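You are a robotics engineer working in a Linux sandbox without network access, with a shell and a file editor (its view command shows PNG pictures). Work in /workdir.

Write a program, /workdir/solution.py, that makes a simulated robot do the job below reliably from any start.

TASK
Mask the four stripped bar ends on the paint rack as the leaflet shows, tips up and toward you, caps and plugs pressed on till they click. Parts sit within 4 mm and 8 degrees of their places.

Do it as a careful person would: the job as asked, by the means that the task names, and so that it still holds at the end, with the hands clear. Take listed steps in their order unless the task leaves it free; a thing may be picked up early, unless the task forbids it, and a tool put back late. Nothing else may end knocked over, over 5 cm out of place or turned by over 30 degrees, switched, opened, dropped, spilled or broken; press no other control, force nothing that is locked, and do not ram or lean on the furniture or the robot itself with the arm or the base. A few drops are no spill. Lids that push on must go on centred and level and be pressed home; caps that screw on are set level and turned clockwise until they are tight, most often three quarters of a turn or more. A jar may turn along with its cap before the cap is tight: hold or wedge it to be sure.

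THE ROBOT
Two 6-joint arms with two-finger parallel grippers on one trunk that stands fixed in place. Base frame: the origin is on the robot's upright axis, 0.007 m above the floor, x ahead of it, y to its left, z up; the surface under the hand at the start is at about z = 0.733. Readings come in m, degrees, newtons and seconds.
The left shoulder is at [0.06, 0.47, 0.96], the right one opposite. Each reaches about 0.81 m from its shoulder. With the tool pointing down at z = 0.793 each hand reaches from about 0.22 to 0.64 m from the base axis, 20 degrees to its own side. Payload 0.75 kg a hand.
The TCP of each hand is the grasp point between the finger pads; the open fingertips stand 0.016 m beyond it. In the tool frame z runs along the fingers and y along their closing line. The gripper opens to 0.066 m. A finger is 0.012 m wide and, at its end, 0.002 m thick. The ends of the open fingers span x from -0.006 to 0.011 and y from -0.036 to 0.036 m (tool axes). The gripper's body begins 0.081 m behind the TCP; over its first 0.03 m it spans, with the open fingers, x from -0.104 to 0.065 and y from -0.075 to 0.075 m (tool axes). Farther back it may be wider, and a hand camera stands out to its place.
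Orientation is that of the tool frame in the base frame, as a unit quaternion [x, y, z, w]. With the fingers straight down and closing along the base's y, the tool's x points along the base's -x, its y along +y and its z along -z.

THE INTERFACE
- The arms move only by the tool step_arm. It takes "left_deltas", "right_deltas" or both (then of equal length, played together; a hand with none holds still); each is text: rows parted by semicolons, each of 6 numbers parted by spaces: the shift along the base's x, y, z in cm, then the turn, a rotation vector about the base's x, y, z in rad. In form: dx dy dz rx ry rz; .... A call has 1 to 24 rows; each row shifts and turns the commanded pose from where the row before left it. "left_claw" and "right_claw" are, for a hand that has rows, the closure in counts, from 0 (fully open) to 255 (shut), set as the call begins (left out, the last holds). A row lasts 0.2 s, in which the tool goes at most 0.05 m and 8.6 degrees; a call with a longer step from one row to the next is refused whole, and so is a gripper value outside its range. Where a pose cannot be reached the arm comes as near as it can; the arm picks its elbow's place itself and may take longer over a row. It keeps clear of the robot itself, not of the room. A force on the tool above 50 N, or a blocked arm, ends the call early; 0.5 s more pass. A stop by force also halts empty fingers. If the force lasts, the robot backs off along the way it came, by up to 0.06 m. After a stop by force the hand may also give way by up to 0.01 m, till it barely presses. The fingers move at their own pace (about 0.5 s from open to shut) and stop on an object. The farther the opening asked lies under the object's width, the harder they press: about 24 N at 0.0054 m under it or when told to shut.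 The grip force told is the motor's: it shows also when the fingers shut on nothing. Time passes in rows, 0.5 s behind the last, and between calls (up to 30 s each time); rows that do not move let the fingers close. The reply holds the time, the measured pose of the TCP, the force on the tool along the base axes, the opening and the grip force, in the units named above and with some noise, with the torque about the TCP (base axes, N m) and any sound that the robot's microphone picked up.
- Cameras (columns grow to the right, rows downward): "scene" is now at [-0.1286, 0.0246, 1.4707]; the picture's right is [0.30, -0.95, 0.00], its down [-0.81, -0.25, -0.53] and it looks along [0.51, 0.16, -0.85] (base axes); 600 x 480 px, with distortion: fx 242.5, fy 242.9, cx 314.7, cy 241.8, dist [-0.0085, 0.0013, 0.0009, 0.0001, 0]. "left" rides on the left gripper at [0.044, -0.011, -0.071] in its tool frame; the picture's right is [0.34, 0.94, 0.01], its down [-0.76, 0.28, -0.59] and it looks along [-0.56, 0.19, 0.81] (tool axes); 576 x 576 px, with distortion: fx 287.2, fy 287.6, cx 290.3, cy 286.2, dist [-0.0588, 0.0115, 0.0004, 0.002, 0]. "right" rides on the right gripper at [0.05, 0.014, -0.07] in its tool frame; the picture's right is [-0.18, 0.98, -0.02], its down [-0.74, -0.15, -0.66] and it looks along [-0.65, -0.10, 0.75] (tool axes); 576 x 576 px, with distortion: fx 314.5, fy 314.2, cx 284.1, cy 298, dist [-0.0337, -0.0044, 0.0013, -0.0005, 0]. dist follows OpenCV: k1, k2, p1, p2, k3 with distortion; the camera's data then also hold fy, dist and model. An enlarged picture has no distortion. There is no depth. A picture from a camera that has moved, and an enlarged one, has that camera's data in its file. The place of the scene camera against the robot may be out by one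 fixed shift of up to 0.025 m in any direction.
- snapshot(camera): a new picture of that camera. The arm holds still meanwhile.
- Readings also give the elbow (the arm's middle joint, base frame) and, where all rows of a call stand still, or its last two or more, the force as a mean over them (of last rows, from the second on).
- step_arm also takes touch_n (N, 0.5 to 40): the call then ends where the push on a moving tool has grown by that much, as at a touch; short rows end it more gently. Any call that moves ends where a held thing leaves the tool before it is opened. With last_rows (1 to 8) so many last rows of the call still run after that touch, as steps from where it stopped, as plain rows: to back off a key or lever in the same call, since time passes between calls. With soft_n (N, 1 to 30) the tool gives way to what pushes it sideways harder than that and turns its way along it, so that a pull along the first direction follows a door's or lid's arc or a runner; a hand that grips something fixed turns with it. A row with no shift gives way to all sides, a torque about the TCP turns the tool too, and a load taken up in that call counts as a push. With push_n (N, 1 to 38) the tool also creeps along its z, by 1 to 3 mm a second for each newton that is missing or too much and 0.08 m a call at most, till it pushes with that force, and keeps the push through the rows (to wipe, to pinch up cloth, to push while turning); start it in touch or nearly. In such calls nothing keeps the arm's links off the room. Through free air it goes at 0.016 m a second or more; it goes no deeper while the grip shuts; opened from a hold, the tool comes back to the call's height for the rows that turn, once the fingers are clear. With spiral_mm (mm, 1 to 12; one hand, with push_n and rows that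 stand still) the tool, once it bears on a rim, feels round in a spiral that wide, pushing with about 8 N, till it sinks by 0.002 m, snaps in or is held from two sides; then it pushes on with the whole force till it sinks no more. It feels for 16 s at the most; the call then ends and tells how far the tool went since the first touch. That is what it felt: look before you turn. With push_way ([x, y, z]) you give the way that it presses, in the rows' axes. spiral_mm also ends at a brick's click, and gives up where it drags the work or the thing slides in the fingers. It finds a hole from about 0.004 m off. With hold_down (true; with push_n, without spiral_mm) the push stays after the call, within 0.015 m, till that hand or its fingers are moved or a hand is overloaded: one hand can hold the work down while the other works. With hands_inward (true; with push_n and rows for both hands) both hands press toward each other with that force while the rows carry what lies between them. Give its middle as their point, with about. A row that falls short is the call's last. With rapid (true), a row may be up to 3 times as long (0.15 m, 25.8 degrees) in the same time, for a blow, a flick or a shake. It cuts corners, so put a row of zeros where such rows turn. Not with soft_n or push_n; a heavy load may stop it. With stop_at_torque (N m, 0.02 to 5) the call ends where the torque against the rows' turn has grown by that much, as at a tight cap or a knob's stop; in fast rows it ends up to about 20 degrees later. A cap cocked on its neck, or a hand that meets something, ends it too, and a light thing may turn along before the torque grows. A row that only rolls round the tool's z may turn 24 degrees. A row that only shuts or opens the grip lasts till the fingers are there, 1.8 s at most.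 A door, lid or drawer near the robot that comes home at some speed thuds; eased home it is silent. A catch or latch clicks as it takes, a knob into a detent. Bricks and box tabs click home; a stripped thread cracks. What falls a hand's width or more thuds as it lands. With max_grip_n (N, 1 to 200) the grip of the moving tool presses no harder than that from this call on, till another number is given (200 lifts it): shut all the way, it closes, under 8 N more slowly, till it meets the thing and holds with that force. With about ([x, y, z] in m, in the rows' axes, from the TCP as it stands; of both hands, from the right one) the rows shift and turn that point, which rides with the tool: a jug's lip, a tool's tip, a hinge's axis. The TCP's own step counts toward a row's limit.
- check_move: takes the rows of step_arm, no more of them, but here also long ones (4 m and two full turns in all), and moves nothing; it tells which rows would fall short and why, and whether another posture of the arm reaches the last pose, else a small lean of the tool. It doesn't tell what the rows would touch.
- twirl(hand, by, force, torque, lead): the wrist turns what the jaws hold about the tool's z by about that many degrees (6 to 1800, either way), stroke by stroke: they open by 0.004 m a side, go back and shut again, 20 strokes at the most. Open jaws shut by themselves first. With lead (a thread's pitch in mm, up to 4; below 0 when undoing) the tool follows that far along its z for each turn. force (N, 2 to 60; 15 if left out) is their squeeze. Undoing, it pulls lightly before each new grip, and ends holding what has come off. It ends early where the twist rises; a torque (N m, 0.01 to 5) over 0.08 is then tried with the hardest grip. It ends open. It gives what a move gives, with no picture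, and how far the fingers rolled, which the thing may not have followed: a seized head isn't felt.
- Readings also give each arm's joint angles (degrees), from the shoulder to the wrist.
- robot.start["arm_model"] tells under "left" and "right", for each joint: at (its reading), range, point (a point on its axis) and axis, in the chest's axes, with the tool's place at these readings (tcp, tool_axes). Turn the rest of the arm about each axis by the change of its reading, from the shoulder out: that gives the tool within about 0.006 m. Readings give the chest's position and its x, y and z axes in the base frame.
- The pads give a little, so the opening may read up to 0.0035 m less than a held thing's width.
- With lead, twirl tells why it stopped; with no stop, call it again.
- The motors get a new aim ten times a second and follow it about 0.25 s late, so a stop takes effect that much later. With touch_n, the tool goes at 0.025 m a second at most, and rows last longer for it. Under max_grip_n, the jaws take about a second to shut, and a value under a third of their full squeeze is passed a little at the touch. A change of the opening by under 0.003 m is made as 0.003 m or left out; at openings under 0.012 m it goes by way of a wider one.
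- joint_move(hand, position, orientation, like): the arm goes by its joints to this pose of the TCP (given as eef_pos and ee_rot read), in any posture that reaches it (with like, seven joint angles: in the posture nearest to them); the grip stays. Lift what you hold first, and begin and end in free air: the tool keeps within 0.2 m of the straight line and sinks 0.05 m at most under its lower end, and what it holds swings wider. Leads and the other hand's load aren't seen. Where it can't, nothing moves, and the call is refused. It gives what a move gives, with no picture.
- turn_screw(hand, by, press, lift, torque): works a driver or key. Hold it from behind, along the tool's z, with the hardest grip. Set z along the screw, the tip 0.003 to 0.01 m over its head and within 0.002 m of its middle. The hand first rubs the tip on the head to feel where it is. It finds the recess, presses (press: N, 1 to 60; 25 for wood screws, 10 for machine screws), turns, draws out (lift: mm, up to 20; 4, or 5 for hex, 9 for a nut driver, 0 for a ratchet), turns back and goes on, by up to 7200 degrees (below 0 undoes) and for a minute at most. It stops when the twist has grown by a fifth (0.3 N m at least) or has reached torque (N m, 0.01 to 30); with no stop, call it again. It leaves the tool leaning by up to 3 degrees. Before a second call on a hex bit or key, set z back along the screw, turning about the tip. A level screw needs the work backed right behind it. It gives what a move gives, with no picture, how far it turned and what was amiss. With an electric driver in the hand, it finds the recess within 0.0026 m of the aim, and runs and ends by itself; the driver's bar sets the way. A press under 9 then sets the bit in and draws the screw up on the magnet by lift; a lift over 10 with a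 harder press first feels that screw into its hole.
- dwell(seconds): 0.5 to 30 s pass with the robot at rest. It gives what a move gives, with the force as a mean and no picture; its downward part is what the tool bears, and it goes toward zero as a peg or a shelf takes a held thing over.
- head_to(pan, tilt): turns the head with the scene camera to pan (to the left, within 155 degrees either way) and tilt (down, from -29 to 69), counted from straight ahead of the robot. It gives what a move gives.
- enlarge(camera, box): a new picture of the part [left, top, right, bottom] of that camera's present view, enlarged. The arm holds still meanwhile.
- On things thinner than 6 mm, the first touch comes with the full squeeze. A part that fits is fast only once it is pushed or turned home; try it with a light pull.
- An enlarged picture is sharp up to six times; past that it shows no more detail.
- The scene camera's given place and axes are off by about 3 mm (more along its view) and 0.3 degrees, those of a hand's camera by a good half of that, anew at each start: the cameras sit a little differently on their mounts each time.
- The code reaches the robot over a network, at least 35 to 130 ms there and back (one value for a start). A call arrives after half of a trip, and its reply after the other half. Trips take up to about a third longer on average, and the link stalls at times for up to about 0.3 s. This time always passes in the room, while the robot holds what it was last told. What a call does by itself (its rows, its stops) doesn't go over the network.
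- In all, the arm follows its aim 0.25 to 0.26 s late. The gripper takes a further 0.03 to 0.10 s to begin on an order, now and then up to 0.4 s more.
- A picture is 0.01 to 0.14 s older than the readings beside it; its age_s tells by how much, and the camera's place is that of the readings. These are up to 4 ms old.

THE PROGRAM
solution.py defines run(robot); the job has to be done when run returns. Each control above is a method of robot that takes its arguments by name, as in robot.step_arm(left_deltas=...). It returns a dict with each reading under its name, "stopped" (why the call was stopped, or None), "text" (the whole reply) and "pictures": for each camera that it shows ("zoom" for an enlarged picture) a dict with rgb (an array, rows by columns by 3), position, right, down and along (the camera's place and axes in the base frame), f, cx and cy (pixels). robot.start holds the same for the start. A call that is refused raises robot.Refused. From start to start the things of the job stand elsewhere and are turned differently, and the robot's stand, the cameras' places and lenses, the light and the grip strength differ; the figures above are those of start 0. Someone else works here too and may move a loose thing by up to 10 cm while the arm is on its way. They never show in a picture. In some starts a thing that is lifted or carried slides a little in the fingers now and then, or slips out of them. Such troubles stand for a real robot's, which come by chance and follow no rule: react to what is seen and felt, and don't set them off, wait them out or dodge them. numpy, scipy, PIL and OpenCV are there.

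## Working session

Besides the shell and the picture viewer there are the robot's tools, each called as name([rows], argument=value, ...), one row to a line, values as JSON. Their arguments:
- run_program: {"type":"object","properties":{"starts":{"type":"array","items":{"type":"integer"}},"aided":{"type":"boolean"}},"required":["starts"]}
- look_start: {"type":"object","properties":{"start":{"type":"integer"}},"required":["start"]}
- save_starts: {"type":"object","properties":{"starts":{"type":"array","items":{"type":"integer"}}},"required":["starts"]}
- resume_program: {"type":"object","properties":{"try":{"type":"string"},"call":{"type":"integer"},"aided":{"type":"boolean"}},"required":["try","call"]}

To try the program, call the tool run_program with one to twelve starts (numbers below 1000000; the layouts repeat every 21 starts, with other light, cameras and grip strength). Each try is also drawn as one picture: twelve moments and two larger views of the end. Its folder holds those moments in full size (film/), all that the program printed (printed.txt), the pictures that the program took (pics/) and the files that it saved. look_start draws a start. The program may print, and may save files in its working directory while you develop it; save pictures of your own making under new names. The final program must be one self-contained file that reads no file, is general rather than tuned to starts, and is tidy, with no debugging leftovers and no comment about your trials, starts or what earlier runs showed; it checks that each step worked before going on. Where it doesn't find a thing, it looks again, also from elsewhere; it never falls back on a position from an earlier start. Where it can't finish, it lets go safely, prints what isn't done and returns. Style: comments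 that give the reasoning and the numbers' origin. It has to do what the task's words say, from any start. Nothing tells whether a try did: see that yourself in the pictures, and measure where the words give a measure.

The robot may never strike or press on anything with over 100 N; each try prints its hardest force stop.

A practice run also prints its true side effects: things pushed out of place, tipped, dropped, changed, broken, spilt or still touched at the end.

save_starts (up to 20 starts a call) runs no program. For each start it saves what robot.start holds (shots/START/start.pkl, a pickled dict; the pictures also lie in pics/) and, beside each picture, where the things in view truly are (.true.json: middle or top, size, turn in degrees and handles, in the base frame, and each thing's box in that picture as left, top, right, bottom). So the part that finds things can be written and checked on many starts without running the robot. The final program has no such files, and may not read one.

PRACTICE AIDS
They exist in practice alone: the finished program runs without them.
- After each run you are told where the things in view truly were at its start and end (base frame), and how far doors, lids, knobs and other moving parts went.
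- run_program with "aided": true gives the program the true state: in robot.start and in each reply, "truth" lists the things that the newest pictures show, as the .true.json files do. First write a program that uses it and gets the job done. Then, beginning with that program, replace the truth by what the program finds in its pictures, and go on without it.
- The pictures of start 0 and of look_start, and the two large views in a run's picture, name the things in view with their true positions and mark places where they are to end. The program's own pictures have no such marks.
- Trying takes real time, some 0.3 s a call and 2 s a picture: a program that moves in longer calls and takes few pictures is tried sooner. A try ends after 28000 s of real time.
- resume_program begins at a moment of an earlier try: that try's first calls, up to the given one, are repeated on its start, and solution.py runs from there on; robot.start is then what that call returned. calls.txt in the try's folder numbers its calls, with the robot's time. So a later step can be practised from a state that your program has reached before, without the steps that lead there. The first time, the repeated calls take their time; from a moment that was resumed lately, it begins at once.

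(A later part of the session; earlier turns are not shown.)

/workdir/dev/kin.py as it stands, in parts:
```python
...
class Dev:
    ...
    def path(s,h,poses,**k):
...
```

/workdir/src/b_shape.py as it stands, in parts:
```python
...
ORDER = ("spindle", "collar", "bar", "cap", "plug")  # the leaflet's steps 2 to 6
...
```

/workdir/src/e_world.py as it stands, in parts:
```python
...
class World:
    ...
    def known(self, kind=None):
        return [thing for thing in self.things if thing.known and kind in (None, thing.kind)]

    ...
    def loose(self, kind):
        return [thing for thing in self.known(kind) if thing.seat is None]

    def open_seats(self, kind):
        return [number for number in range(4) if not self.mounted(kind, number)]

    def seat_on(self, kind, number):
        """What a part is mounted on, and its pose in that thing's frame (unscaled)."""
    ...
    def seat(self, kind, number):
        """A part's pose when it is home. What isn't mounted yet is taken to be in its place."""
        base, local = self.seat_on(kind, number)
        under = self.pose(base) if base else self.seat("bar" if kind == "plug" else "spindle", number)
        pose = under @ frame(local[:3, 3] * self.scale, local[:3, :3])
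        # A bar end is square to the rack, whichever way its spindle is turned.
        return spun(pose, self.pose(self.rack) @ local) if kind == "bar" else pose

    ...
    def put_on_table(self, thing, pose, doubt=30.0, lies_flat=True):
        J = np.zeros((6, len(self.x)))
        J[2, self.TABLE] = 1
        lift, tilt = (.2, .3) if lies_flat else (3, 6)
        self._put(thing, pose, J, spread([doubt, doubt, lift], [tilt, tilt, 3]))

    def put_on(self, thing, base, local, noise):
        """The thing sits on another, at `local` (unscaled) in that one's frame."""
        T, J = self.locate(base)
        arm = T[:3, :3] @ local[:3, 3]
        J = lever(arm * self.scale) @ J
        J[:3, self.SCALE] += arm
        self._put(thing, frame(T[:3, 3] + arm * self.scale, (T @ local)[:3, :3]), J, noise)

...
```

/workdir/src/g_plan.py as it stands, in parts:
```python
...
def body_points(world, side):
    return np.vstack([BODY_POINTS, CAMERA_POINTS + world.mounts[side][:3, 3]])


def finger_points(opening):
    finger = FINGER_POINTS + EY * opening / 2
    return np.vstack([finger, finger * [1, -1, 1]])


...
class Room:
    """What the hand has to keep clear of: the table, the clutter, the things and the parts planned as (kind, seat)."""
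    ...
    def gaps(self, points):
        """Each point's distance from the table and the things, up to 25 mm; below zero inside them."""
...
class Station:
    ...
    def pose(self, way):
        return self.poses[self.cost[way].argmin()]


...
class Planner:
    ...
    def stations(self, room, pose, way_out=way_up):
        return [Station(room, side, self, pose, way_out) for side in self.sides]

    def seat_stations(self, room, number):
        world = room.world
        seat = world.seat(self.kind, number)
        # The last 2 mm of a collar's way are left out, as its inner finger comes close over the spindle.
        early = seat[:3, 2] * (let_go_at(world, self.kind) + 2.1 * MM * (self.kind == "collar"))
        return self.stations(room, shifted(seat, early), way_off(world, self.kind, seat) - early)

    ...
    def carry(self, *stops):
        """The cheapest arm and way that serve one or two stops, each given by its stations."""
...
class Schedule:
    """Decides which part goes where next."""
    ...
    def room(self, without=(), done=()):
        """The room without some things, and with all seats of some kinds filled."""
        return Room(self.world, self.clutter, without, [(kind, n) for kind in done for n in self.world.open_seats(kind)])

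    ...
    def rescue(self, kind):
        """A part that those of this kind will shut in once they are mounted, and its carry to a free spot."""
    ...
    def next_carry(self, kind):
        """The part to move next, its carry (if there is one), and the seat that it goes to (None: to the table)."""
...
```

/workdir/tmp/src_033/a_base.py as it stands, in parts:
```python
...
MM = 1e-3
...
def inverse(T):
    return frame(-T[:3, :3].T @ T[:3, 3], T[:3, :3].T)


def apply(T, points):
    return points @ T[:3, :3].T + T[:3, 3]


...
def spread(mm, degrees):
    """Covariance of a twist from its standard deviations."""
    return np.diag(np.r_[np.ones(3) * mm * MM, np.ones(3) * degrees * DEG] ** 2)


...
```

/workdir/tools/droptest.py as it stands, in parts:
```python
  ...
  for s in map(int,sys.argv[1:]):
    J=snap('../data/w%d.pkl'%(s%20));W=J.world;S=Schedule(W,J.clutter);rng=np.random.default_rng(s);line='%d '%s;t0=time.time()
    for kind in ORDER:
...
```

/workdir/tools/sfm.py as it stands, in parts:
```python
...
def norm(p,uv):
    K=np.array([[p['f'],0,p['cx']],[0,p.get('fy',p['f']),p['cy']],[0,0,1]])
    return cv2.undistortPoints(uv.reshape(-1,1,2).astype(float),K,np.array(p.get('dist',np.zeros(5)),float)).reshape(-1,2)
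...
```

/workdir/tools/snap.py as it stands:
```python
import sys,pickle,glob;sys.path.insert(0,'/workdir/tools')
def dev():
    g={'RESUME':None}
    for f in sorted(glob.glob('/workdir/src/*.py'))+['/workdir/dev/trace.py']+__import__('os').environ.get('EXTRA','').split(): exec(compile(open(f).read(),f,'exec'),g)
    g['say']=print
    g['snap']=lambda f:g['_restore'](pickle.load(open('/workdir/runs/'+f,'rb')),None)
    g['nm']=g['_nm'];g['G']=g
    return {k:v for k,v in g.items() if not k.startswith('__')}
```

```bash
cd /workdir && sed -n '331,$p' src/i_job.py
```

```text
        A part that is held off its axis jams like a drawer, so the grip's side is then raised by 3 in 100.
        """
        stalls, jams, before, step = 0, 0, np.inf, 0
        origin = apply(home, point)
        hinge = np.cross(apply(home, PAD) - origin, axis) / (50 * MM)
        while True:
            left = (apply(arm.tool, point) - origin) @ axis
            entered = left < travel - min(5 * MM, .6 * (travel - end))
            stalled = before - left < .25 * step
            stalls, jams = stalls + stalled, jams + (stalled and entered and left > end + 3 * MM)
            if left < end + .9 * MM or stalls > patience + entered:
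                return entered
            before, step = left, min(left - end, 7 * MM if entered else 3.5 * MM)
            goal = frame(origin + axis * (left - step), rot(.03 * jams * hinge)) @ frame(-origin) @ home
            q = arm.correction(goal, point, axis, (1.2 if entered else .6) * MM, .7 * MM)[1]
            arm.follow(arm.wiggle(q, point) if stalled else [q], strain=arm.pushing(-axis * 1.5 * stalls, point))

    def push_in(self, arm, home, point, axis):
        """Push a held plug that has entered its tube on till it clicks.

        A push along its axis would bear the tip down, and the bar end's ring would prise the cap off.
        So the tip is raised by 3.5 mm, to the middle of its play, and pushed nearly level.
        """
        world, home = self.world, shifted(home, EZ * 3.5 * MM)
        snaps = world.snaps[world.at_pin]
        self.slide(arm, home, point, axis, TRAVEL["plug"] * world.scale * MM, MM, 0)
        if world.snaps[world.at_pin] == snaps:
            arm.bear_on(arm.correction(home, point, axis, MM, MM)[1], -unit(axis * [1, 1, .4]), point,
                        (1.5, 3, 4.5, 6, 8, 10, 12, 15, 18))

    def slide_on(self, arm, thing, number, home, point, axis):
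        """Slide a part that is lined up onto its seat; returns whether it is on.

        A part that catches on the rim turns in the fingers, or pushes a bar end aside, while the
        hand goes on as if all were well. So unless it clicks, a picture has to show it entered.
        """
        world, kind, snaps = self.world, thing.kind, self.world.snaps[number]
        travel, end = TRAVEL[kind] * world.scale * MM, let_go_at(world, kind)
        halt = {"bar": travel - 9 * MM, "plug": travel - 4 * MM}.get(kind, end)
        if not self.slide(arm, home, point, axis, travel, halt, PATIENCE[kind]):
            return False
        if kind == "plug" and world.snaps[number] == snaps:
            self.push_in(arm, home, point, axis)
        if world.snaps[number] > snaps:
            return True
        world.jostle(number)
        seat = self.look_at_seat(arm, thing, number)
        place = (inverse(seat) @ world.pose(thing))[:3, 3]
        if np.hypot(*place[:2]) > 3.5 * MM or travel - place[2] < .4 * (travel - halt) - MM * (kind == "collar"):
            return False
        home, point = self.aim(arm, thing, seat)
        if kind == "bar":
            self.slide(arm, home, point, axis, travel, end, PATIENCE[kind])
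        if kind == "collar":  # let go more than about 1.3 mm off centre, it cocks and hangs
            arm.settle(shifted(home, axis * end), point, axis, .6 * MM, 1.3 * MM, tries=10)
        return True

    def mount(self, arm, thing, carry, number):
        world, kind = self.world, thing.kind
        way = way_off(world, kind, carry.end)
        self.bring(arm, thing, carry, way)
        world.at_pin = number
        for _ in range(5):
            there, home, point, axis = self.line_up(arm, thing, number)
            try:
                if there and self.slide_on(arm, thing, number, home, point, axis):
                    break
            except Mishap:
                if not arm.holds:
                    self.let_go(arm, way)
                    raise
            arm.relax()
            arm.back_off(shifted(home, way - axis * 8 * MM))
            world.jostle(number)
        else:
            raise Mishap("the %s doesn't go on" % kind)
        world.put_on_seat(thing, number, spun(world.seat(kind, number), world.pose(thing)))
        self.let_go(arm, way - axis * let_go_at(world, kind))
        self.inspect(arm, thing)

    def get_at(self, thing, carry, way):
        """Hover over a mounted part; returns the arm, its exact tool pose at the part, and the way back."""
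        if not carry.side:
            raise Mishap("no hand can get at a mounted %s" % thing.kind)
        arm, self.world.at_pin = self.arms[carry.side], thing.seat
        return arm, *self.approach(arm, thing, carry, way)

    def take_hold(self, thing, squeeze):
        """Close the fingers on a mounted part, to so many mm under its width; returns what get_at does."""
        planner, room = self.schedule.planners[thing.kind], self.schedule.room([thing])
        way = self.world.seat("plug", thing.seat)[:3, 2] * .03 if thing.kind == "plug" else way_up
        arm, tool, way = self.get_at(thing, planner.carry(planner.stations(room, self.world.pose(thing), way)), way)
        self.descend(arm, tool, way)
        arm.grip((WIDTH[thing.kind] * self.world.scale - squeeze) * MM, gently=squeeze < 5)
        return arm, tool, way

    def press(self, thing):
        """Press a cap or collar down with the fingertips. A grip would squash it.

        A collar that hangs is cocked, and only jams harder under an even push. It drops once its
        high side is brought down.
        """
        world, kind, number, tip = self.world, thing.kind, thing.seat, TIP_CORNERS[1]
        first, last, uphill = press_stroke(world, thing)
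        planner, axis = Planner(world, kind, presses(kind, world.scale)), first[:3, 2]
        proud = world.proud(thing)
        way = way_off(world, kind, first) - axis * (proud - 5 * MM)
        stations = planner.stations(self.schedule.room([thing]), shifted(last, axis * 2 * MM), way)
        for station in stations:
            station.favour(last[:3, 3], uphill)
        carry = planner.carry(stations)
        arm = self.get_at(thing, carry, way)[0]
        if abs(world.proud(thing) - proud) > 3 * MM:
            return  # it has slid meanwhile, and where it is now there may be no room for these fingertips
        if kind == "cap" and self.tries[thing] == 1 and world.is_cocked(thing, 10):
            return  # this second view bears out that it has to be put on anew
        tool, goal = (spun(pose, carry.start) @ inverse(carry.held) for pose in press_stroke(world, thing)[:2])
        arm.line(shifted(tool, axis * 4 * MM), 8 * MM)
        if arm.settle(shifted(tool, axis * 2.5 * MM), tip, axis, (1.5 if kind == "cap" else .8) * MM, 2 * MM):
            stroke = tool[:3, 3] - goal[:3, 3]
            self.slide(arm, goal, tip, unit(stroke), np.linalg.norm(stroke), 0, 3 if kind == "collar" else 0)
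            if kind == "cap" and world.clicks_owed(number) > 0:
                self.snap_on(arm, thing, goal, axis)
        arm.relax()
        arm.line(shifted(goal, way))
        self.inspect(arm, thing)

    def snap_on(self, arm, cap, goal, axis):
        """Bear on a cap till it clicks. One that has clicked before won't need much more than it did then."""
        tip, snaps = TIP_CORNERS[1], self.world.snaps[cap.seat]
        forces = range(3, min(self.snap_force.get(cap, 27), 27) + 7, 3)
        force = arm.bear_on(arm.correction(goal, tip, axis, MM, MM)[1], -axis, tip, forces)
        if self.world.snaps[cap.seat] > snaps:
            self.snap_force[cap] = max(force, self.snap_force.get(cap, 12))

    def remount(self, thing):
        """Lift off a cap or collar that is too cocked to be pressed, and put it on anew; False if no hand can."""
        planner, room, number = self.schedule.planners[thing.kind], self.schedule.room([thing]), thing.seat
        carry = planner.carry(planner.stations(room, self.world.pose(thing)), planner.seat_stations(room, number))
        if carry.side:
            self.pick(self.arms[carry.side], thing, carry)
            self.mount(self.arms[carry.side], thing, carry, number)
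        return bool(carry.side)

    def reseat(self, thing):
        """Take a mounted spindle, bar end or plug again and guide it home."""
        world, kind, number = self.world, thing.kind, thing.seat
        axis = world.seat(kind, number)[:3, 2]
        arm, tool, way = self.take_hold(thing, 3 if kind == "bar" else SQUEEZE[kind])
        pose, proud = world.pose(thing), max(world.proud(thing), 0)
        home = spun(world.seat(kind, number), pose) @ inverse(pose) @ tool
        arm.line(shifted(home, axis * proud), 4 * MM, strain=STILL)
        if kind == "plug":
            self.push_in(arm, home, PAD, axis)
        else:
            self.slide(arm, home, apply(inverse(tool), pose[:3, 3]), axis, proud, 0, PATIENCE[kind])
        self.let_go(arm, way)
        self.inspect(arm, thing)

    def square(self, bar):
        """Turn a mounted bar end square to the rack, between fingers that are too loose to lever it.

        It is taken by its plug if it has one: there the fingers' play makes the smallest angle.
        """
        world, plug = self.world, self.world.mounted("plug", bar.seat)
        handle = plug if plug and plug.home else bar
        arm, tool, way = self.take_hold(handle, -.5)
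        pose = world.pose(handle)
        world.swing(bar.seat, -world.skew(bar))
        goal = world.pose(handle) @ inverse(pose) @ tool
        arm.line(goal, 4 * MM)
        arm.settle(goal, PAD, world.pose(bar)[:3, 1], 2.5 * MM, .4 * MM, tries=4)
        self.let_go(arm, way)
        self.look_at_swing(arm, handle)

    # ---- the whole

    def needs_press(self, thing):
        """Whether a part is on its seat but not home. A cap that has popped may need it anew."""
        world, number = self.world, thing.seat
        if number is None or thing.kind not in CLICKING or not thing.home:
            return number is not None and not thing.home
        plugged = world.mounted("plug", number)
        suspect = thing.kind == "plug" or world.pops[number] or not plugged
        return suspect and world.clicks_owed(number) > 0 and self.tries[thing, world.pops[number]] < (2 if plugged else 4)

    def is_askew(self, thing, degrees):
        return thing.kind == "bar" and thing.seat is not None and abs(self.world.skew(thing)) > degrees * DEG

    def mend(self, thing, degrees):
        """Have another go at a mounted part that isn't home, or off square by over so many degrees.

        Returns False if it needs none, or has had enough of them.
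        """
        world, turns = self.world, self.tries[thing, "turns"]
        if self.needs_press(thing) and self.tries[thing] < 8:
            self.tries.update([thing, (thing, world.pops[thing.seat])])
            limit = 10 if thing.kind == "cap" else 15 if self.tries[thing] == 5 else 40
            if thing.kind not in PRESSED_TOP:
                self.reseat(thing)
            elif not (self.tries[thing] > (thing.kind == "cap") and world.is_cocked(thing, limit) and self.remount(thing)):
                self.press(thing)
        elif self.is_askew(thing, max(degrees, 1 + .4 * turns)) and turns < 8:
            self.tries[thing, "turns"] += 1
            self.square(thing)
        else:
            return False
        return True

    def move_next(self, kind):
        thing, carry, number = self.schedule.next_carry(kind)
        self.tries[thing, "moves"] += 1
        if self.tries[thing, "moves"] > 14:
            raise Mishap("a %s can't be brought to its place" % thing.kind)
        if not carry.side:
            return self.sweep(thing)
        arm = self.arms[carry.side]
        try:
            self.pick(arm, thing, carry)
            if number is None:
                self.set_down(arm, thing, carry)
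            else:
                self.mount(arm, thing, carry, number)
                self.setbacks = 0
        except Mishap:
            self.schedule.planners[thing.kind].shun(carry)
            raise

    def next_step(self):
        """Do the first thing that is still to be done; False if there is none."""
        world = self.world
        for kind in ORDER:
            if any(self.mend(thing, 6) for thing in world.known(kind)):
                return True
            if world.open_seats(kind):
                self.move_next(kind)
                return True
            if kind != ORDER[-1] and not self.tries[kind]:  # each finished step is looked over once
                self.tries[kind] += 1
                self.take_stock()
                return True
        self.take_stock()
        # A bar end that is a degree off square has its plug 2 mm out of place.
        return any(world.open_seats(kind) for kind in ORDER) or any(self.mend(thing, 1) for thing in world.known())

    def put_away(self, arm, thing):
        """Set a held part down on a free spot: upright if the hand can, else as it is held."""
        world, kind, pose = self.world, thing.kind, self.world.pose(thing)
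        ways = Ways((inverse(arm.tool) @ pose)[None], np.zeros(1), [arm.parted])
        planner, room = Planner(world, kind, ways, [arm.side]), self.schedule.room(done=ORDER)
        for poses in (upright_poses(kind), *halfway_poses(world, thing), lying(world, kind, EZ * 4 * MM, -pose[2, :3], 45)):
            carry = planner.to_table(room, poses)
            if carry.side:
                return self.set_down(arm, thing, carry)
        raise Mishap("there is no place to set the %s down" % kind)

    def free_hands(self):
        world = self.world
        for arm in self.arms.values():
            arm.relax()
            thing = world.held(arm.side)
            if thing and arm.holds:
                self.put_away(arm, thing)
            elif thing:
                world.lose(thing)
            # Broken off at a part, the fingers may still grip it, reach under it or be wedged on it.
            if arm.asked < arm.parted or world.squeeze[arm.side] > 5:
                arm.grip(max(arm.parted, arm.opening + 8 * MM))

    def undone(self):
        """What is still amiss, in words."""
        world = self.world
        faults = ["no %s on pin %d" % (kind, number + 1) for kind in ORDER for number in world.open_seats(kind)]
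        faults += ["the %s on pin %d is out of place" % (thing.kind, thing.seat + 1) for thing in world.known()
                   if thing.seat is not None and (not thing.home or self.is_askew(thing, 4))]
        return faults + ["a click is missing on pin %d" % (number + 1) for number in range(4) if world.clicks_owed(number) > 0]

    def work(self):
        """Go through the job. After each mishap, free the hands, see how things stand and go on from there."""
        for _ in range(40):
            try:
                if self.schedule:
                    self.free_hands()
                    self.take_stock()
                else:
                    self.get_to_know()
                while self.next_step():
                    pass
                return
            except (Mishap, self.robot.Refused) as mishap:
                print("Setback:", mishap)
                self.setbacks += 1
                if self.setbacks > 7:
                    return

    def finish(self):
        for _ in range(3):
            with suppress(Mishap, self.robot.Refused):
                self.free_hands()
                self.park(*SIDES)
                break
        faults = self.undone()
        print("Not done: " + "; ".join(faults) if faults else "All four bar ends are masked.")


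def run(robot):
    cv2.setNumThreads(1)
    job = Job(robot)
    try:
        job.work()
    finally:
        job.finish()
```

```bash
cd /workdir && export OMP_NUM_THREADS=1 && cat > tmp/l9.py <<'E'
import sys,time;sys.path.insert(0,'tools')
from snap import *;globals().update(dev())
s=9
J=snap('../data/w%d.pkl'%s);W=J.world;t0=time.time();S=Schedule(W,J.clutter);n=0
import pickle
for kind in ORDER:
    while W.open_seats(kind) and n<50:
        t,c,num=S.next_carry(kind);n+=1
        print(t.kind,c.side,num,round(c.cost,1),W.pose(t)[:3,3].round(3),flush=True)
        if not c.side:
            pl=S.planners[t.kind]
            for p in W.loose(kind):
                print('  start',W.pose(p)[:3,3].round(3),pl.carry(pl.stations(S.room([p]),W.pose(p)))[:2])
            for k in W.open_seats(kind):
                print('  seat',k,W.seat(kind,k)[:3,3].round(3),pl.carry(pl.seat_stations(S.room(),k))[:2])
            raise SystemExit
        if num is None: W.put_on_table(t,c.end,1)
        else: W.put_on(t,*W.seat_on(kind,num),spread(.3,.3));t.seat=num
E
timeout 400 python -u tmp/l9.py
```

```text
PLAN (spindle1,carry(right 1.7 pitch 40 from [ 0.504 -0.096  0.74 ] to [ 0.571 -0.02   0.757]),1) cpu 2.8
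spindle right 1 1.7 [ 0.504 -0.096  0.74 ]
PLAN (spindle2,carry(right 1.2 pitch 24 from [ 0.365 -0.01   0.74 ] to [ 0.561 -0.08   0.757]),0) cpu 2.9
spindle right 0 1.2 [ 0.365 -0.01   0.74 ]
PLAN (spindle0,carry(left 1.5 pitch 24 from [0.43  0.131 0.74 ] to [0.591 0.1   0.757]),3) cpu 2.8
spindle left 3 1.5 [0.43  0.131 0.74 ]
PLAN (spindle3,carry(left 1.8 pitch -40 from [0.422 0.294 0.74 ] to [0.581 0.04  0.757]),2) cpu 2.7
spindle left 2 1.8 [0.422 0.294 0.74 ]
PLAN (collar0,carry(right 1.3 pitch 24 from [ 0.277 -0.008  0.74 ] to [ 0.561 -0.08   0.827]),0) cpu 3.0
collar right 0 1.3 [ 0.277 -0.008  0.74 ]
PLAN (collar2,carry(left 1.4 pitch 32 from [0.518 0.077 0.74 ] to [0.591 0.1   0.827]),3) cpu 2.8
collar left 3 1.4 [0.518 0.077 0.74 ]
PLAN (collar1,carry(left 1.6 pitch 40 from [0.702 0.25  0.74 ] to [0.581 0.04  0.827]),2) cpu 2.8
collar left 2 1.6 [0.702 0.25  0.74 ]
PLAN (collar3,carry(right 1.6 pitch 40 from [0.453 0.042 0.74 ] to [ 0.571 -0.02   0.827]),1) cpu 2.8
collar right 1 1.6 [0.453 0.042 0.74 ]
PLAN (bar2,carry(right 2.3 pitch -32 from [ 0.556 -0.224  0.74 ] to [ 0.571 -0.02   0.795]),1) cpu 3.2
bar right 1 2.3 [ 0.556 -0.224  0.74 ]
PLAN (bar1,carry(left 1.1 pitch 16 from [0.599 0.258 0.74 ] to [0.591 0.1   0.794]),3) cpu 3.3
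bar left 3 1.1 [0.599 0.258 0.74 ]
PLAN (bar0,carry(right 1.2 pitch 16 from [ 0.534 -0.158  0.74 ] to [ 0.561 -0.08   0.795]),0) cpu 3.4
bar right 0 1.2 [ 0.534 -0.158  0.74 ]
PLAN (bar3,carry(left 1.5 pitch -24 from [0.328 0.227 0.74 ] to [0.581 0.04  0.794]),2) cpu 3.2
bar left 2 1.5 [0.328 0.227 0.74 ]
PLAN (cap1,carry(left 1.4 pitch 32 from [ 0.422 -0.036  0.74 ] to [0.591 0.1   0.819]),3) cpu 5.0
cap left 3 1.4 [ 0.422 -0.036  0.74 ]
PLAN (cap3,carry(right 1.4 pitch 24 from [ 0.337 -0.226  0.74 ] to [ 0.561 -0.08   0.819]),0) cpu 4.9
cap right 0 1.4 [ 0.337 -0.226  0.74 ]
PLAN (cap0,carry(left 1.6 pitch 40 from [ 0.335 -0.163  0.74 ] to [0.581 0.04  0.819]),2) cpu 5.0
cap left 2 1.6 [ 0.335 -0.163  0.74 ]
PLAN (cap2,none,None) cpu 4.6
cap None None inf [0.633 0.045 0.74 ]
  start [0.633 0.045 0.74 ] (inf, None)
  seat 1 [ 0.571 -0.02   0.819] (np.float64(0.9788096691432371), 'right')
```

```bash
cd /workdir && export OMP_NUM_THREADS=1 && cat > tmp/l9.py <<'E'
import sys,time;sys.path.insert(0,'tools')
from snap import *;globals().update(dev())
s=9
J=snap('../data/w%d.pkl'%s);W=J.world;t0=time.time();S=Schedule(W,J.clutter);n=0
cap=[t for t in W.loose('cap') if abs(W.pose(t)[0,3]-.633)<.01][0]
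pl=S.planners['cap']
for done in ([],['spindle'],['spindle','collar'],['spindle','collar','bar']):
    room=Room(W,J.clutter,[cap]+[t for k in done for t in W.loose(k)],[(k,n) for k in done for n in range(4)])
    st=pl.stations(room,W.pose(cap))
    print(done,[np.isfinite(x.cost).sum() for x in st],pl.carry(st)[:2])
print([(t.kind,W.pose(t)[:2,3].round(3)) for t in W.known() if np.linalg.norm(W.pose(t)[:2,3]-W.pose(cap)[:2,3])<.12])
print(list((p.kind,n) for p,_,n in S.rescue('spindle')))
E
timeout 400 python -u tmp/l9.py; ls runs | tr '\n' ' '; ls tmp | grep src; diff tmp/src_033/g_plan.py src/g_plan.py
```

```text
[] [np.int64(234), np.int64(0)] (inf, None)
['spindle'] [np.int64(234), np.int64(0)] (inf, None)
['spindle', 'collar'] [np.int64(234), np.int64(0)] (inf, None)
['spindle', 'collar', 'bar'] [np.int64(234), np.int64(0)] (inf, None)
[('rack', array([0.576, 0.01 ])), ('plug', array([0.616, 0.15 ])), ('collar', array([0.518, 0.077])), ('cap', array([0.633, 0.045]))]
[]
003_start0 004_start21 005_start0 005_start1 005_start2 005_start3 005_start4 005_start5 005_start6 005_start7 005_start8 005_start9 006_start4 006_start7 007_start4 008_start4 009_start4 010_start3 010_start4 011_start3 012_start3 013_start3 014_start3 015_start3 018_start10 018_start11 018_start12 018_start13 018_start14 018_start15 018_start16 018_start17 018_start18 018_start19 019_start12 019_start3 020_start0 020_start1 020_start2 020_start4 020_start5 020_start6 020_start7 020_start8 021_start10 021_start11 021_start13 021_start14 021_start15 021_start16 021_start17 021_start9 022_start14 023_start14 024_start14 025_start207 025_start208 025_start210 025_start211 025_start212 025_start213 025_start214 025_start222 026_start214 027_start300 027_start301 027_start302 027_start304 027_start309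 027_start310 028_start230 028_start231 028_start232 028_start233 028_start234 028_start235 028_start236 028_start237 028_start238 028_start239 029_start234 030_start234 031_start239 032_start302 033_start240 033_start241 033_start242 033_start243 033_start244 033_start245 033_start246 033_start247 mock0 mock10 mock12 mock3 mock7 mock9 src_021
src_027
src_028
src_033
170,173c170,173
<     """Keeps away from a stretched elbow and a straight wrist, where small moves go badly."""
<     elbow, wrist = q[..., 2] / DEG, abs(q[..., 4]) / DEG
<     cost = ((np.maximum(60 - elbow, 0) / 18) ** 2 + (np.maximum(elbow - 140, 0) / 15) ** 2
<             + (np.maximum(30 - wrist, 0) / 15) ** 2 + .1 * q[..., 3] ** 2 + .05 * q[..., 5] ** 2)
---
>     """Keeps away from a stretched elbow and a straight wrist, where small moves go badly, and from the robot's own body."""
>     turn, elbow, wrist = abs(q[..., 0]) / DEG, q[..., 2] / DEG, abs(q[..., 4]) / DEG
>     beyond = (60 - elbow) / 18, (30 - wrist) / 15, (elbow - 135) / 8, (turn - 68) / 4
>     cost = (np.maximum(beyond, 0) ** 2).sum(0) + .1 * q[..., 3] ** 2 + .05 * q[..., 5] ** 2
184,186c184,187
<         bodies = [(thing.shape, world.pose(thing)) for thing in world.known() if thing not in without and not thing.hand]
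<         bodies += [(SHAPES[kind], world.seat(kind, number)) for kind, number in planned]
<         self.points = np.vstack([world.skin(shape, pose) for shape, pose in bodies])
---
>         self.bodies = [(thing.shape, world.pose(thing)) for thing in world.known() if thing not in without and not thing.hand]
>         self.bodies += [(SHAPES[kind], world.seat(kind, number)) for kind, number in planned]
>         skins = [world.skin(shape, pose) for shape, pose in self.bodies]
>         self.points, self.ends = np.vstack(skins), np.cumsum([len(skin) for skin in skins])
191c192
<         """Each point's distance from the table and the things, up to 25 mm."""
---
>         """Each point's distance from the table and the things, up to 25 mm; below zero inside them."""
193,194c194,200
<         low = points[:, 2] < self.top + .025
<         gaps[low] = np.minimum(gaps[low], self.tree.query(points[low], distance_upper_bound=.025)[0])
---
>         low = np.flatnonzero(points[:, 2] < self.top + .025)
>         distances, nearest = self.tree.query(points[low], distance_upper_bound=.025)
>         owners = np.searchsorted(self.ends, nearest, "right")
>         for owner in np.unique(owners[distances < .015]):
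>             (shape, pose), own = self.bodies[owner], owners == owner
>             distances[own] *= np.where(shape.contains(apply(inverse(pose), points[low[own]]) / self.world.scale), -1, 1)
>         gaps[low] = np.minimum(gaps[low], distances)
220a227,231
> def way_back(tools):
>     """Out along the fingers, from under whatever hangs over them."""
>     return -tools[..., :3, 2] * HOVER
> 
> 
242c253
<         self.ways_out = way_up(self.tools) if way_out is None else way_out + np.zeros(self.tools.shape[:2] + (3,))
---
>         self.ways_out = way_out(self.tools) if callable(way_out) else way_out + np.zeros(self.tools.shape[:2] + (3,))
250c261,263
<         if planner.kind == "plug" and way_out is not None:
---
>         # A finger that has to leave past the part's far side would take it along.
>         self.cost[abs(np.sum(self.tools[..., :3, 1] * unit(self.ways_out), -1)) > .6] = np.inf
>         if planner.kind == "plug" and not callable(way_out):
296c309
<     def stations(self, room, pose, way_out=None):
---
>     def stations(self, room, pose, way_out=way_up):
397c410
<         """The "carry" by which shut fingertips push a part that no grasp reaches about 3 cm into the open."""
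---
>         """The "carry" by which shut fingertips push a part that no grasp reaches about 3 cm into the open, and their way out."""
406c419,420
<         for (_, way), depth, spare in product(sorted(ways, key=lambda entry: entry[0]), (.6, .35, .18), (.009, .02)):
---
>         ways.sort(key=lambda entry: entry[0])
>         for (_, way), way_out, depth, spare in product(ways, (way_up, way_back), (.6, .35, .18), (.009, .02)):
412c426
<             push = pusher.carry(pusher.stations(room, frame(start - EZ * CAP_HEIGHT * world.scale * MM)))
---
>             push = pusher.carry(pusher.stations(room, frame(start - EZ * CAP_HEIGHT * world.scale * MM), way_out))
415,416c429,430
<                 if around.hand_cost(push.side, shifted(tool, stroke), push.opening, EZ * HOVER) < 3:
<                     return push._replace(held=inverse(tool) @ pose, start=pose, end=shifted(pose, stroke))
---
>                 if around.hand_cost(push.side, shifted(tool, stroke), push.opening, way_out(tool)) < 3:
>                     return push._replace(held=inverse(tool) @ pose, start=pose, end=shifted(pose, stroke)), way_out(tool)
475c489
<     beyond = max(0, np.hypot(*wrist[:2]) - np.sqrt(reach ** 2 - wrist[2] ** 2))
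---
>     beyond = max(0, np.hypot(*wrist[:2]) - np.sqrt(max(reach ** 2 - wrist[2] ** 2, 0)))
```

```bash
cd /workdir && cat src/b_shape.py
```

```text
# ---------------------------------------------------------------- shapes

def behind_hull(planes, eye, points):
    """Which points a convex body (rows n, d with n.x + d <= 0) hides from the eye."""
    start = points @ planes[:, :3].T + planes[:, 3]
    rate = (eye - points) @ planes[:, :3].T + 1e-12
    cut = -start / rate
    return np.where(rate < 0, cut, 0).max(1, initial=0) < np.where(rate > 0, cut, 1).min(1, initial=1)


class Shape:
    """A thing's edges, and the tubes and blocks that can hide them. Built in mm, kept in m."""

    def __init__(self, spacing=2.5):
        self.spacing = spacing
        self.edges = np.zeros((0, 7))  # point, tangent, radius (> 0: a cylinder's outline)
        self.tubes = np.zeros((0, 9))  # start, axis, length, outer and inner radius
        self.blocks = []
        self.skin = np.zeros((0, 3))   # surface points, 2 mm apart at most

    def _edge(self, points, tangents, radius=0.0):
        rows = np.c_[points * MM, tangents + 0 * points, np.full(len(points), radius * MM)]
        self.edges = np.vstack([self.edges, rows])

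    def line(self, a, b, radius=0.0):
        a, b = np.array(a, float), np.array(b, float)
        n = max(1, round(np.linalg.norm(b - a) / self.spacing))
        self._edge(a + np.outer((np.arange(n) + .5) / n, b - a), unit(b - a), radius)
        return self

    def circles(self, *radius_height, origin=(0, 0, 0), axis=EZ):
        across = np.cross(EY, axis)
        for radius, height in radius_height:
            n = max(12, round(2 * np.pi * radius / self.spacing))
            angle = (np.arange(n) + .5)[:, None] * 2 * np.pi / n
            out = np.cos(angle) * across + np.sin(angle) * EY
            self._edge(origin + height * axis + radius * out, np.cross(axis, out))
        return self

    def tube(self, low, high, outer, inner=0.0, origin=(0, 0, 0), axis=EZ, outline=True):
        a, b = origin + low * axis, origin + high * axis
        if outline:
            self.line(a, b, outer).line(b, a, outer)
        # A little undersize, so that a body doesn't hide its own edges.
        sizes = [high - low - .2, outer - .1, inner and inner + .1]
        self.tubes = np.vstack([self.tubes, np.r_[(a + .1 * axis) * MM, axis, np.array(sizes) * MM]])
        rings = [(outer, h) for h in steps(low, high, 2)]
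        for radius, height in rings + [(r, h) for r in steps(inner, outer, 2)[:-1] for h in (low, high)]:
            angle = steps(0, 2 * np.pi, 2 / max(radius, .1))[1:, None]
            out = np.cos(angle) * np.cross(EY, axis) + np.sin(angle) * EY
            self.skin = np.vstack([self.skin, (origin + height * axis + radius * out) * MM])
        return self

    def block(self, half_x, half_y, height):
        corners = np.array([[1, 1, 0], [-1, 1, 0], [-1, -1, 0], [1, -1, 0]]) * [half_x, half_y, 0]
        for a, b in zip(corners, np.roll(corners, 1, 0)):
            self.line(a + height * EZ, b + height * EZ)  # the bottom edges are lost in shadow
        offsets = (.1 - np.array([half_x, half_y, height, half_x, half_y, 0])) * MM
        self.blocks.append(np.c_[np.vstack([np.eye(3), -np.eye(3)]), offsets])
        top = [(x, y, height) for x in steps(-half_x, half_x, 2) for y in steps(-half_y, half_y, 2)]
        self.skin = np.vstack([self.skin, np.array(top) * MM])
        return self

    def contains(self, points):
        start, axis = self.tubes[:, :3], self.tubes[:, 3:6]
        length, outer, inner = self.tubes[:, 6:].T
        along = points @ axis.T - (start * axis).sum(1)
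        off_axis = ((points[:, None] - start) ** 2).sum(2) - along ** 2
        inside = ((along > 0) & (along < length) & (off_axis >= inner ** 2) & (off_axis < outer ** 2)).any(1)
        for planes in self.blocks:
            inside |= (points @ planes[:, :3].T + planes[:, 3] < 0).all(1)
        return inside

    def hides(self, eye, points):
        """Which points this shape hides from the eye (all in the shape's frame)."""
        start, axis = self.tubes[:, :3], self.tubes[:, 3:6]
        length, outer, inner = self.tubes[:, 6:].T
        ray = eye - points
        along = points @ axis.T - (start * axis).sum(1)
        rate = ray @ axis.T + 1e-12
        a = (ray * ray).sum(1)[:, None] - rate ** 2 + 1e-12
        b = (points * ray).sum(1)[:, None] - ray @ start.T - along * rate
        c = ((points[:, None] - start) ** 2).sum(2) - along ** 2
        nearest, miss = -b / a, c - b * b / a
        in_wall = np.sqrt(np.maximum(outer ** 2 - miss, 0) / a)
        in_bore = np.sqrt(np.maximum(inner ** 2 - miss, 0) / a)
        ends = -along / rate, (length - along) / rate
        enter = np.maximum(np.maximum(np.minimum(*ends), nearest - in_wall), 0)
        leave = np.minimum(np.minimum(np.maximum(*ends), nearest + in_wall), 1)
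        hidden = ((enter < leave) & ((enter < nearest - in_bore) | (leave > nearest + in_bore))).any(1)
        for planes in self.blocks:
            hidden |= behind_hull(planes, eye, points)
        return hidden

    def edge_points(self, eye):
        points, tangents, radius = self.edges[:, :3], self.edges[:, 3:6], self.edges[:, 6:]
        toward = eye - points
        toward -= tangents * (toward * tangents).sum(1, keepdims=True)
        cos = np.minimum(radius / np.linalg.norm(toward, axis=1, keepdims=True), 1)
        toward = unit(toward)
        return points + radius * (cos * toward + np.sqrt(1 - cos ** 2) * np.cross(tangents, toward))

    def outline(self, eye):
        """Points and tangents of the edges that show from the eye."""
        points = self.edge_points(eye)
        shown = ~self.hides(eye, points)
        return points[shown], self.edges[shown, 3:6]


# Typical sizes in mm, measured on close-up pictures. Each part's origin is the middle of the end
# that goes first onto its seat, with z up. Their common scale is estimated anew each time.
BOARDS = {"rack": (31.1, 122.2, 15.5), "holder": (17.6, 88.2, 14.0)}  # half depth, half width, height
PIN_PITCH, PIN_HEIGHT = 60.8, 26.3
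SHOULDER, SPINDLE_HEIGHT, COLLAR_HEIGHT, RING_HEIGHT = 28.8, 70.3, 8.55, 22.8
CAP_HEIGHT, CAP_DEPTH, PLUG_HEIGHT, STEM, PLUG_PITCH = 15.7, 8.3, 26.4, 10.7, 45.1
TUBE_RADIUS, TUBE_HEIGHT, BEND_START, BEND_RADIUS, BEND, TIP_LENGTH = 10.8, 11.6, 68.5, 39.0, 40 * DEG, 25.0
HOLE_FLOOR = 4.8  # a plug in its holder stands this high over the table
TIP_AXIS = np.array([np.cos(BEND), 0, np.sin(BEND)])
ORDER = ("spindle", "collar", "bar", "cap", "plug")  # the leaflet's steps 2 to 6
CLICKING = ("cap", "plug")
# How far each kind slides along its seat from first touch to home.
TRAVEL = {"spindle": PIN_HEIGHT - 1.5, "collar": SPINDLE_HEIGHT - SHOULDER, "cap": CAP_DEPTH, "plug": STEM,
          "bar": SPINDLE_HEIGHT - SHOULDER - COLLAR_HEIGHT}


def on_bend(angle):
    return np.array([BEND_START + BEND_RADIUS * np.sin(angle), 0, TUBE_HEIGHT + BEND_RADIUS * (1 - np.cos(angle))])


def pin_foot(number):
    return np.array([0, (number - 1.5) * PIN_PITCH, BOARDS["rack"][2]])


def make_shapes():
    spindle = Shape().circles((13.6, 0), (13.6, SHOULDER), (10.55, SHOULDER), (10.55, 68.2), (8.8, SPINDLE_HEIGHT))
    spindle.tube(0, SHOULDER, 13.6).tube(SHOULDER, 68.2, 10.55).tube(67, SPINDLE_HEIGHT, 8.8, outline=False)

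    collar = Shape().circles((16, .2), (16, 8.35), (11.9, COLLAR_HEIGHT), (11, 7.6), (11, .95), (11.9, 0))
    collar.tube(.2, 8.35, 16, 11.9).tube(.95, 7.6, 16, 11, outline=False)

    cap = Shape().circles((11.7, 0), (16.05, 0), (16.05, 13.6), (14.6, CAP_HEIGHT))
    cap.tube(0, 13.6, 16.05, 11.7).tube(CAP_DEPTH, CAP_HEIGHT, 14.6, outline=False)

    plug = Shape(2).circles((6.2, 0), (8.2, 1.9), (8.2, STEM), (10.85, STEM), (10.85, 24.9), (9.4, PLUG_HEIGHT))
    plug.tube(1.9, STEM, 8.2).tube(STEM, 24.9, 10.85)
    plug.tube(0, 3, 6.2, outline=False).tube(24, PLUG_HEIGHT, 9.4, outline=False)

    bar = Shape(3).circles((16, 0), (16, RING_HEIGHT), (10.95, RING_HEIGHT), (10.95, 0))
    bar.tube(0, RING_HEIGHT, 16, 10.95).tube(14, BEND_START, TUBE_RADIUS, origin=TUBE_HEIGHT * EZ, axis=EX)
    bar.tube(3, RING_HEIGHT - 3, 5.5, origin=-18 * EX, outline=False)  # the clamp's ears
    bend = [on_bend(angle) for angle in np.linspace(0, BEND, 5)]
    for a, b in zip(bend, bend[1:]):
        bar.tube(0, np.linalg.norm(b - a), TUBE_RADIUS, origin=a, axis=unit(b - a))
    bar.tube(0, TIP_LENGTH, TUBE_RADIUS, origin=bend[-1], axis=TIP_AXIS)
    bar.spacing = 1.6  # the mouth is what a plug is aimed by
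    bar.circles((TUBE_RADIUS, TIP_LENGTH), (8.55, TIP_LENGTH), origin=bend[-1], axis=TIP_AXIS)

    rack = Shape(7).block(*BOARDS["rack"])
    rack.spacing = 2.5
    for number in range(4):
        rack.tube(0, PIN_HEIGHT - 1.5, 3.9, origin=pin_foot(number))
        rack.circles((3.9, PIN_HEIGHT - 1.5), (2.4, PIN_HEIGHT), origin=pin_foot(number))

    holder = Shape(5).block(*BOARDS["holder"])
    return dict(spindle=spindle, collar=collar, bar=bar, cap=cap, plug=plug, rack=rack, holder=holder)


SHAPES = make_shapes()
CAP_BORE = Shape(1.5).circles((11.3, 0))
```

```bash
cd /workdir && export OMP_NUM_THREADS=1 && cat > tmp/l9.py <<'E'
import sys,time;sys.path.insert(0,'tools')
from snap import *;globals().update(dev())
s=9
J=snap('../data/w%d.pkl'%s);W=J.world;t0=time.time();S=Schedule(W,J.clutter);n=0
cap=[t for t in W.loose('cap') if abs(W.pose(t)[0,3]-.633)<.01][0]
pl=S.planners['cap']
print(W.scale)
room=Room(W,J.clutter,[cap])
st=pl.stations(room,W.pose(cap))[0]
out=[]
for w,sp in zip(*np.nonzero(np.isfinite(st.cost))):
    tool=st.tools[w,sp]
    hand = np.vstack([finger_points(st.openings[w]), body_points(W,'left')])
    tips = np.tile(hand[:, 2] > -25 * MM, 3)
    points = np.vstack([apply(tool, hand) + st.ways_out[w,sp] * part for part in (0, .35, 1)])
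    g=room.gaps(points)
    out.append((min(g[tips].min()-1.2*MM,g[~tips].min()-4*MM),abs(g[tips]).min(),abs(g[~tips]).min(),g[tips].min(),g[~tips].min(),w,sp,st.cost[w,sp],pl.costs[0][w]))
out.sort(reverse=True)
for o in out[:8]: print(np.round(np.array(o[:5])*1000,1),o[5:])
E
timeout 400 python -u tmp/l9.py; grep -h "PLAN" runs/033_start240/say.txt | head -8; grep -h "PLAN" runs/021_start9/say.txt | head -5
```

```text
1.0026094985842167
[-1.8  3.8  2.2  3.8  2.2] (np.int64(34), np.int64(57), np.float64(1.4932225642539576), np.float64(3.13362962962963))
[-2.3  1.1  3.3 -1.1  3.3] (np.int64(82), np.int64(51), np.float64(1.4189255126762044), np.float64(5.63362962962963))
[-2.4  1.1  2.  -1.2  2. ] (np.int64(34), np.int64(51), np.float64(1.4189255126762044), np.float64(3.13362962962963))
[-2.5  2.6  1.5  2.6  1.5] (np.int64(83), np.int64(55), np.float64(1.2564226276964745), np.float64(5.742666666666667))
[-2.5  1.1  1.5 -1.3  1.5] (np.int64(72), np.int64(55), np.float64(1.448425506890512), np.float64(2.974074074074074))
[-2.7  4.3  1.3  4.3  1.3] (np.int64(81), np.int64(55), np.float64(1.6484578150524407), np.float64(5.534074074074074))
[-2.7  2.5  1.3  2.5  1.3] (np.int64(25), np.int64(55), np.float64(1.5692162904595088), np.float64(1.474074074074074))
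[-2.8  1.6  3.9 -1.6  3.9] (np.int64(83), np.int64(51), np.float64(1.0249402727902182), np.float64(5.742666666666667))
  33   78.8  PLAN (spindle2,carry(right 1.7 pitch 40 from [ 0.505 -0.098  0.74 ] to [ 0.572 -0.023  0.758]),1) cpu 2.7
  58  118.9  PLAN (spindle1,carry(right 1.2 pitch 24 from [ 0.367 -0.012  0.74 ] to [ 0.562 -0.083  0.758]),0) cpu 2.8
  85  159.4  PLAN (spindle0,carry(left 1.5 pitch 32 from [0.432 0.129 0.74 ] to [0.592 0.098 0.758]),3) cpu 2.8
 104  191.0  PLAN (cap2,carry(left 12.1 pitch 48 from [0.634 0.043 0.741] to [ 0.34  -0.08   0.741]),None) cpu 4.2
 126  229.1  PLAN (spindle3,carry(left 1.6 pitch -32 from [0.424 0.292 0.741] to [0.591 0.098 0.759]),3) cpu 4.5
 155  281.0  PLAN (spindle0,carry(left 2.3 pitch 72 from [0.399 0.182 0.758] to [0.581 0.038 0.759]),2) cpu 3.2
 188  332.5  PLAN (collar0,carry(right 1.3 pitch 24 from [ 0.278 -0.01   0.741] to [ 0.562 -0.082  0.828]),0) cpu 2.7
 231  399.0  PLAN (collar3,carry(left 1.4 pitch 32 from [0.519 0.075 0.741] to [0.591 0.098 0.829]),3) cpu 2.3
  32   70.1  PLAN (cap2,carry(left 12.7 pitch 44 from [0.634 0.045 0.739] to [ 0.29  -0.09   0.739]),None) cpu 3.4
  54  111.7  PLAN (spindle2,carry(right 1.7 pitch 40 from [ 0.505 -0.097  0.74 ] to [ 0.571 -0.022  0.757]),1) cpu 0.4
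  83  158.4  PLAN (spindle1,carry(right 1.2 pitch 24 from [ 0.366 -0.011  0.74 ] to [ 0.561 -0.081  0.758]),0) cpu 0.4
 112  197.2  PLAN (spindle0,carry(left 1.5 pitch 24 from [0.431 0.13  0.74 ] to [0.591 0.099 0.758]),3) cpu 0.3
 136  236.3  PLAN (spindle3,carry(left 1.8 pitch -40 from [0.423 0.293 0.74 ] to [0.581 0.039 0.758]),2) cpu 0.2
```

```bash
cd /workdir && export OMP_NUM_THREADS=1 && cat >> tmp/l9.py <<'E'
print('unsigned-feasible')
rack=[t for t in W.known() if t.kind=='rack'][0]
print('cap in rack',(inverse(W.pose(rack))@W.pose(cap))[:3,3]*1000)
for o in out:
    if o[1]>1.2*MM and o[2]>4*MM:
        w,sp=o[5:7]
        print(np.round(np.array(o[:5])*1000,1),o[5:])
        tool=st.tools[w,sp]
        hand = np.vstack([finger_points(st.openings[w]), body_points(W,'left')])
        p=apply(tool,hand);g=room.gaps(p)
        print('   z axis',tool[:3,2].round(2),'y',tool[:3,1].round(2))
        for i in np.flatnonzero(g<0): print('    ',(hand[i]*1000).round(1),(apply(inverse(W.pose(rack)),p[i])*1000).round(1))
E
timeout 400 python -u tmp/l9.py | tail -n +10; cat src/c_robot.py
```

```text
unsigned-feasible
cap in rack [50.12148665 44.10892805  0.03754877]
[-2.9  1.7  5.5 -1.7  5.5] (np.int64(83), np.int64(50), np.float64(1.343399863850651), np.float64(5.742666666666667))
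   z axis [ 0.37 -0.64 -0.67] y [ 0.87  0.5  -0.  ]
     [ 12.7 -24.2   6.5] [27.9 33.  14. ]
# ---------------------------------------------------------------- the robot's body

# Link lengths and ranges are those of robot.start["arm_model"]. Of the seven readings the third
# never moves, and the left arm counts three of the others the other way round.
SIDES = ("left", "right")
SHOULDERS = {"left": np.array([.06, .47, .96]), "right": np.array([.06, -.47, .96])}
MIRROR = {"left": np.array([-1, 1, 1, -1, 1, -1]), "right": np.ones(6)}
UPPER_ARM, FOREARM, HAND = np.array([.0595, 0, .3]), .3, .2
JOINT_LOW = np.array([-175, -104, 2, -175, -105, -175]) * DEG
JOINT_HIGH = np.array([175, 70, 178, 175, 126, 175]) * DEG
WIDEST = .066


def arm_pose(side, q):
    """The tool's pose at these joint angles, and its twist per joint (6 x 6)."""
    waist = rot(EZ * q[0])
    elbow = SHOULDERS[side] + waist @ rot(EY * q[1]) @ UPPER_ARM
    forearm = waist @ rot(EY * (q[1] + q[2])) @ rot(EZ * q[3])
    wrist = elbow + FOREARM * forearm[:, 2]
    R = forearm @ rot(EY * q[4]) @ rot(EZ * q[5])
    tcp = wrist + HAND * R[:, 2]
    axes = np.array([EZ, waist[:, 1], waist[:, 1], forearm[:, 2], forearm[:, 1], R[:, 2]])
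    points = np.array([SHOULDERS[side], SHOULDERS[side], elbow, wrist, wrist, wrist])
    return frame(tcp, R), np.c_[np.cross(axes, tcp - points), axes].T


def arm_joints(side, tools, roll_near=0.0):
    """Joint angles (..., 6) for tool poses (..., 4, 4), elbow up; nan where out of reach.

    Of the wrist's two solutions, this is the one whose forearm roll is nearer to roll_near.
    """
    wrist = tools[..., :3, 3] - HAND * tools[..., :3, 2] - SHOULDERS[side]
    waist, out, up = heading(wrist), np.hypot(wrist[..., 0], wrist[..., 1]), wrist[..., 2]
    upper, crank = np.linalg.norm(UPPER_ARM), np.arctan2(UPPER_ARM[0], UPPER_ARM[2])
    cos = (out ** 2 + up ** 2 - upper ** 2 - FOREARM ** 2) / (2 * upper * FOREARM)
    bend = np.arccos(np.where(abs(cos) < 1, cos, np.nan))
    pitch = np.arctan2(out, up) - np.arctan2(FOREARM * np.sin(bend), upper + FOREARM * cos) + bend
    cw, sw, cp, sp = np.cos(waist), np.sin(waist), np.cos(pitch), np.sin(pitch)
    forearm = np.stack([cw * cp, sw * cp, -sp, -sw, cw, 0 * cw, cw * sp, sw * sp, cp], -1)
    M = forearm.reshape(np.shape(waist) + (3, 3)) @ tools[..., :3, :3]
    sign = np.where(M[..., 0, 2] * np.cos(roll_near) + M[..., 1, 2] * np.sin(roll_near) < 0, -1, 1)
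    return np.stack([waist, pitch - bend - crank, bend + crank,
                     np.arctan2(sign * M[..., 1, 2], sign * M[..., 0, 2]),
                     sign * np.arccos(np.clip(M[..., 2, 2], -1, 1)),
                     np.arctan2(sign * M[..., 2, 1], -sign * M[..., 2, 0])], -1)


def refined_joints(side, q, tool):
    """Joint readings come in tenths of a degree, a mm at the tool; the tool's pose is told finer."""
    T, J = arm_pose(side, q)
    weight = 1 / np.repeat([.1 * MM, .1 * DEG], 3)
    A = J * weight[:, None]
    return q + np.linalg.solve(A.T @ A + np.eye(6) / (.1 * DEG) ** 2, A.T @ (weight * twist_between(T, tool)))


def read_joints(reply, side):
    q = np.array(reply[side + "_joint angles"])[[0, 1, 3, 4, 5, 6]] * DEG * MIRROR[side]
    tool = frame(reply[side + "_eef_pos"], Rotation.from_quat(reply[side + "_ee_rot"]).as_matrix())
    return refined_joints(side, q, tool)


# One finger as a convex body, in mm in the tool frame, with y counted from its pad. This and the
# boxes of the hand (x, y and z ranges) were read off pictures of one hand taken by the other.
FINGER_CORNERS = MM * np.array([(x, y, z) for z, xs, ys in (
    (15.7, (-2.5, 10), (0, 2)), (-35, (-20, 20), (5, 25)), (-55, (-26, 31), (7, 28)), (-75, (-19, 22), (7, 28)))
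    for x in xs for y in ys])
FINGER = ConvexHull(FINGER_CORNERS)
HAND_BOXES = MM * np.array([
    [(-36, 31), (-77, 77), (-110, -75)],    # finger rail
    [(-60, 35), (-35, 35), (-200, -110)],   # motor and wrist
    [(-113, -60), (-25, 25), (-138, -93)],  # unused camera on the back of the hand
])


def behind_fingers(opening, eye, points):
    """Which points the two fingers hide from the eye (tool frame)."""
    pad = EY * opening / 2
    return (behind_hull(FINGER.equations, eye - pad, points - pad)
            | behind_hull(FINGER.equations, eye * [1, -1, 1] - pad, points * [1, -1, 1] - pad))
```

```bash
cd /workdir && export OMP_NUM_THREADS=1 && cat tools/snap.py; cat tools/ed.py; for r in 005_start9 021_start9 033_start240 027_start300 005_start6 020_start6 028_start237; do echo $r $(grep -m1 -i scale runs/$r/say.txt | cut -c1-200); done; ls runs/033_start240 | head -30 | tr '\n' ' '
```

```text
import sys,pickle,glob;sys.path.insert(0,'/workdir/tools')
def dev():
    g={'RESUME':None}
    for f in sorted(glob.glob('/workdir/src/*.py'))+['/workdir/dev/trace.py']+__import__('os').environ.get('EXTRA','').split(): exec(compile(open(f).read(),f,'exec'),g)
    g['say']=print
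    g['snap']=lambda f:g['_restore'](pickle.load(open('/workdir/runs/'+f,'rb')),None)
    g['nm']=g['_nm'];g['G']=g
    return {k:v for k,v in g.items() if not k.startswith('__')}
def sub(f,a,b):
    import glob
    f=glob.glob('/workdir/src/'+f+'_*.py')[0] if len(f)==1 else f
    s=open(f).read();assert s.count(a)==1,(f,a,s.count(a));open(f,'w').write(s.replace(a,b))
def between(f,a,z,b):
    import glob
    f=glob.glob('/workdir/src/'+f+'_*.py')[0] if len(f)==1 else f
    s=open(f).read();assert s.count(a)==1,(f,a,s.count(a));i=s.index(a);j=s.index(z,i+1) if z else len(s);open(f,'w').write(s[:i]+b+s[j:])
005_start9
021_start9
033_start240
027_start300
005_start6
020_start6
028_start237
calls.txt clutter.png film film.png log.pkl o0012.jpg o0014.jpg o0017.jpg o0020.jpg o0023.jpg o0026.jpg o0029.jpg o0032.jpg o0035.jpg o0041.jpg o0043.jpg o0045.jpg o0054.jpg o0058.jpg o0060.jpg o0066.jpg o0068.jpg o0072.jpg o0082.jpg o0085.jpg o0088.jpg o0094.jpg o0104.jpg o0107.jpg o0126.jpg grep: runs/005_start9/say.txt: No such file or directory
grep: runs/005_start6/say.txt: No such file or directory
```

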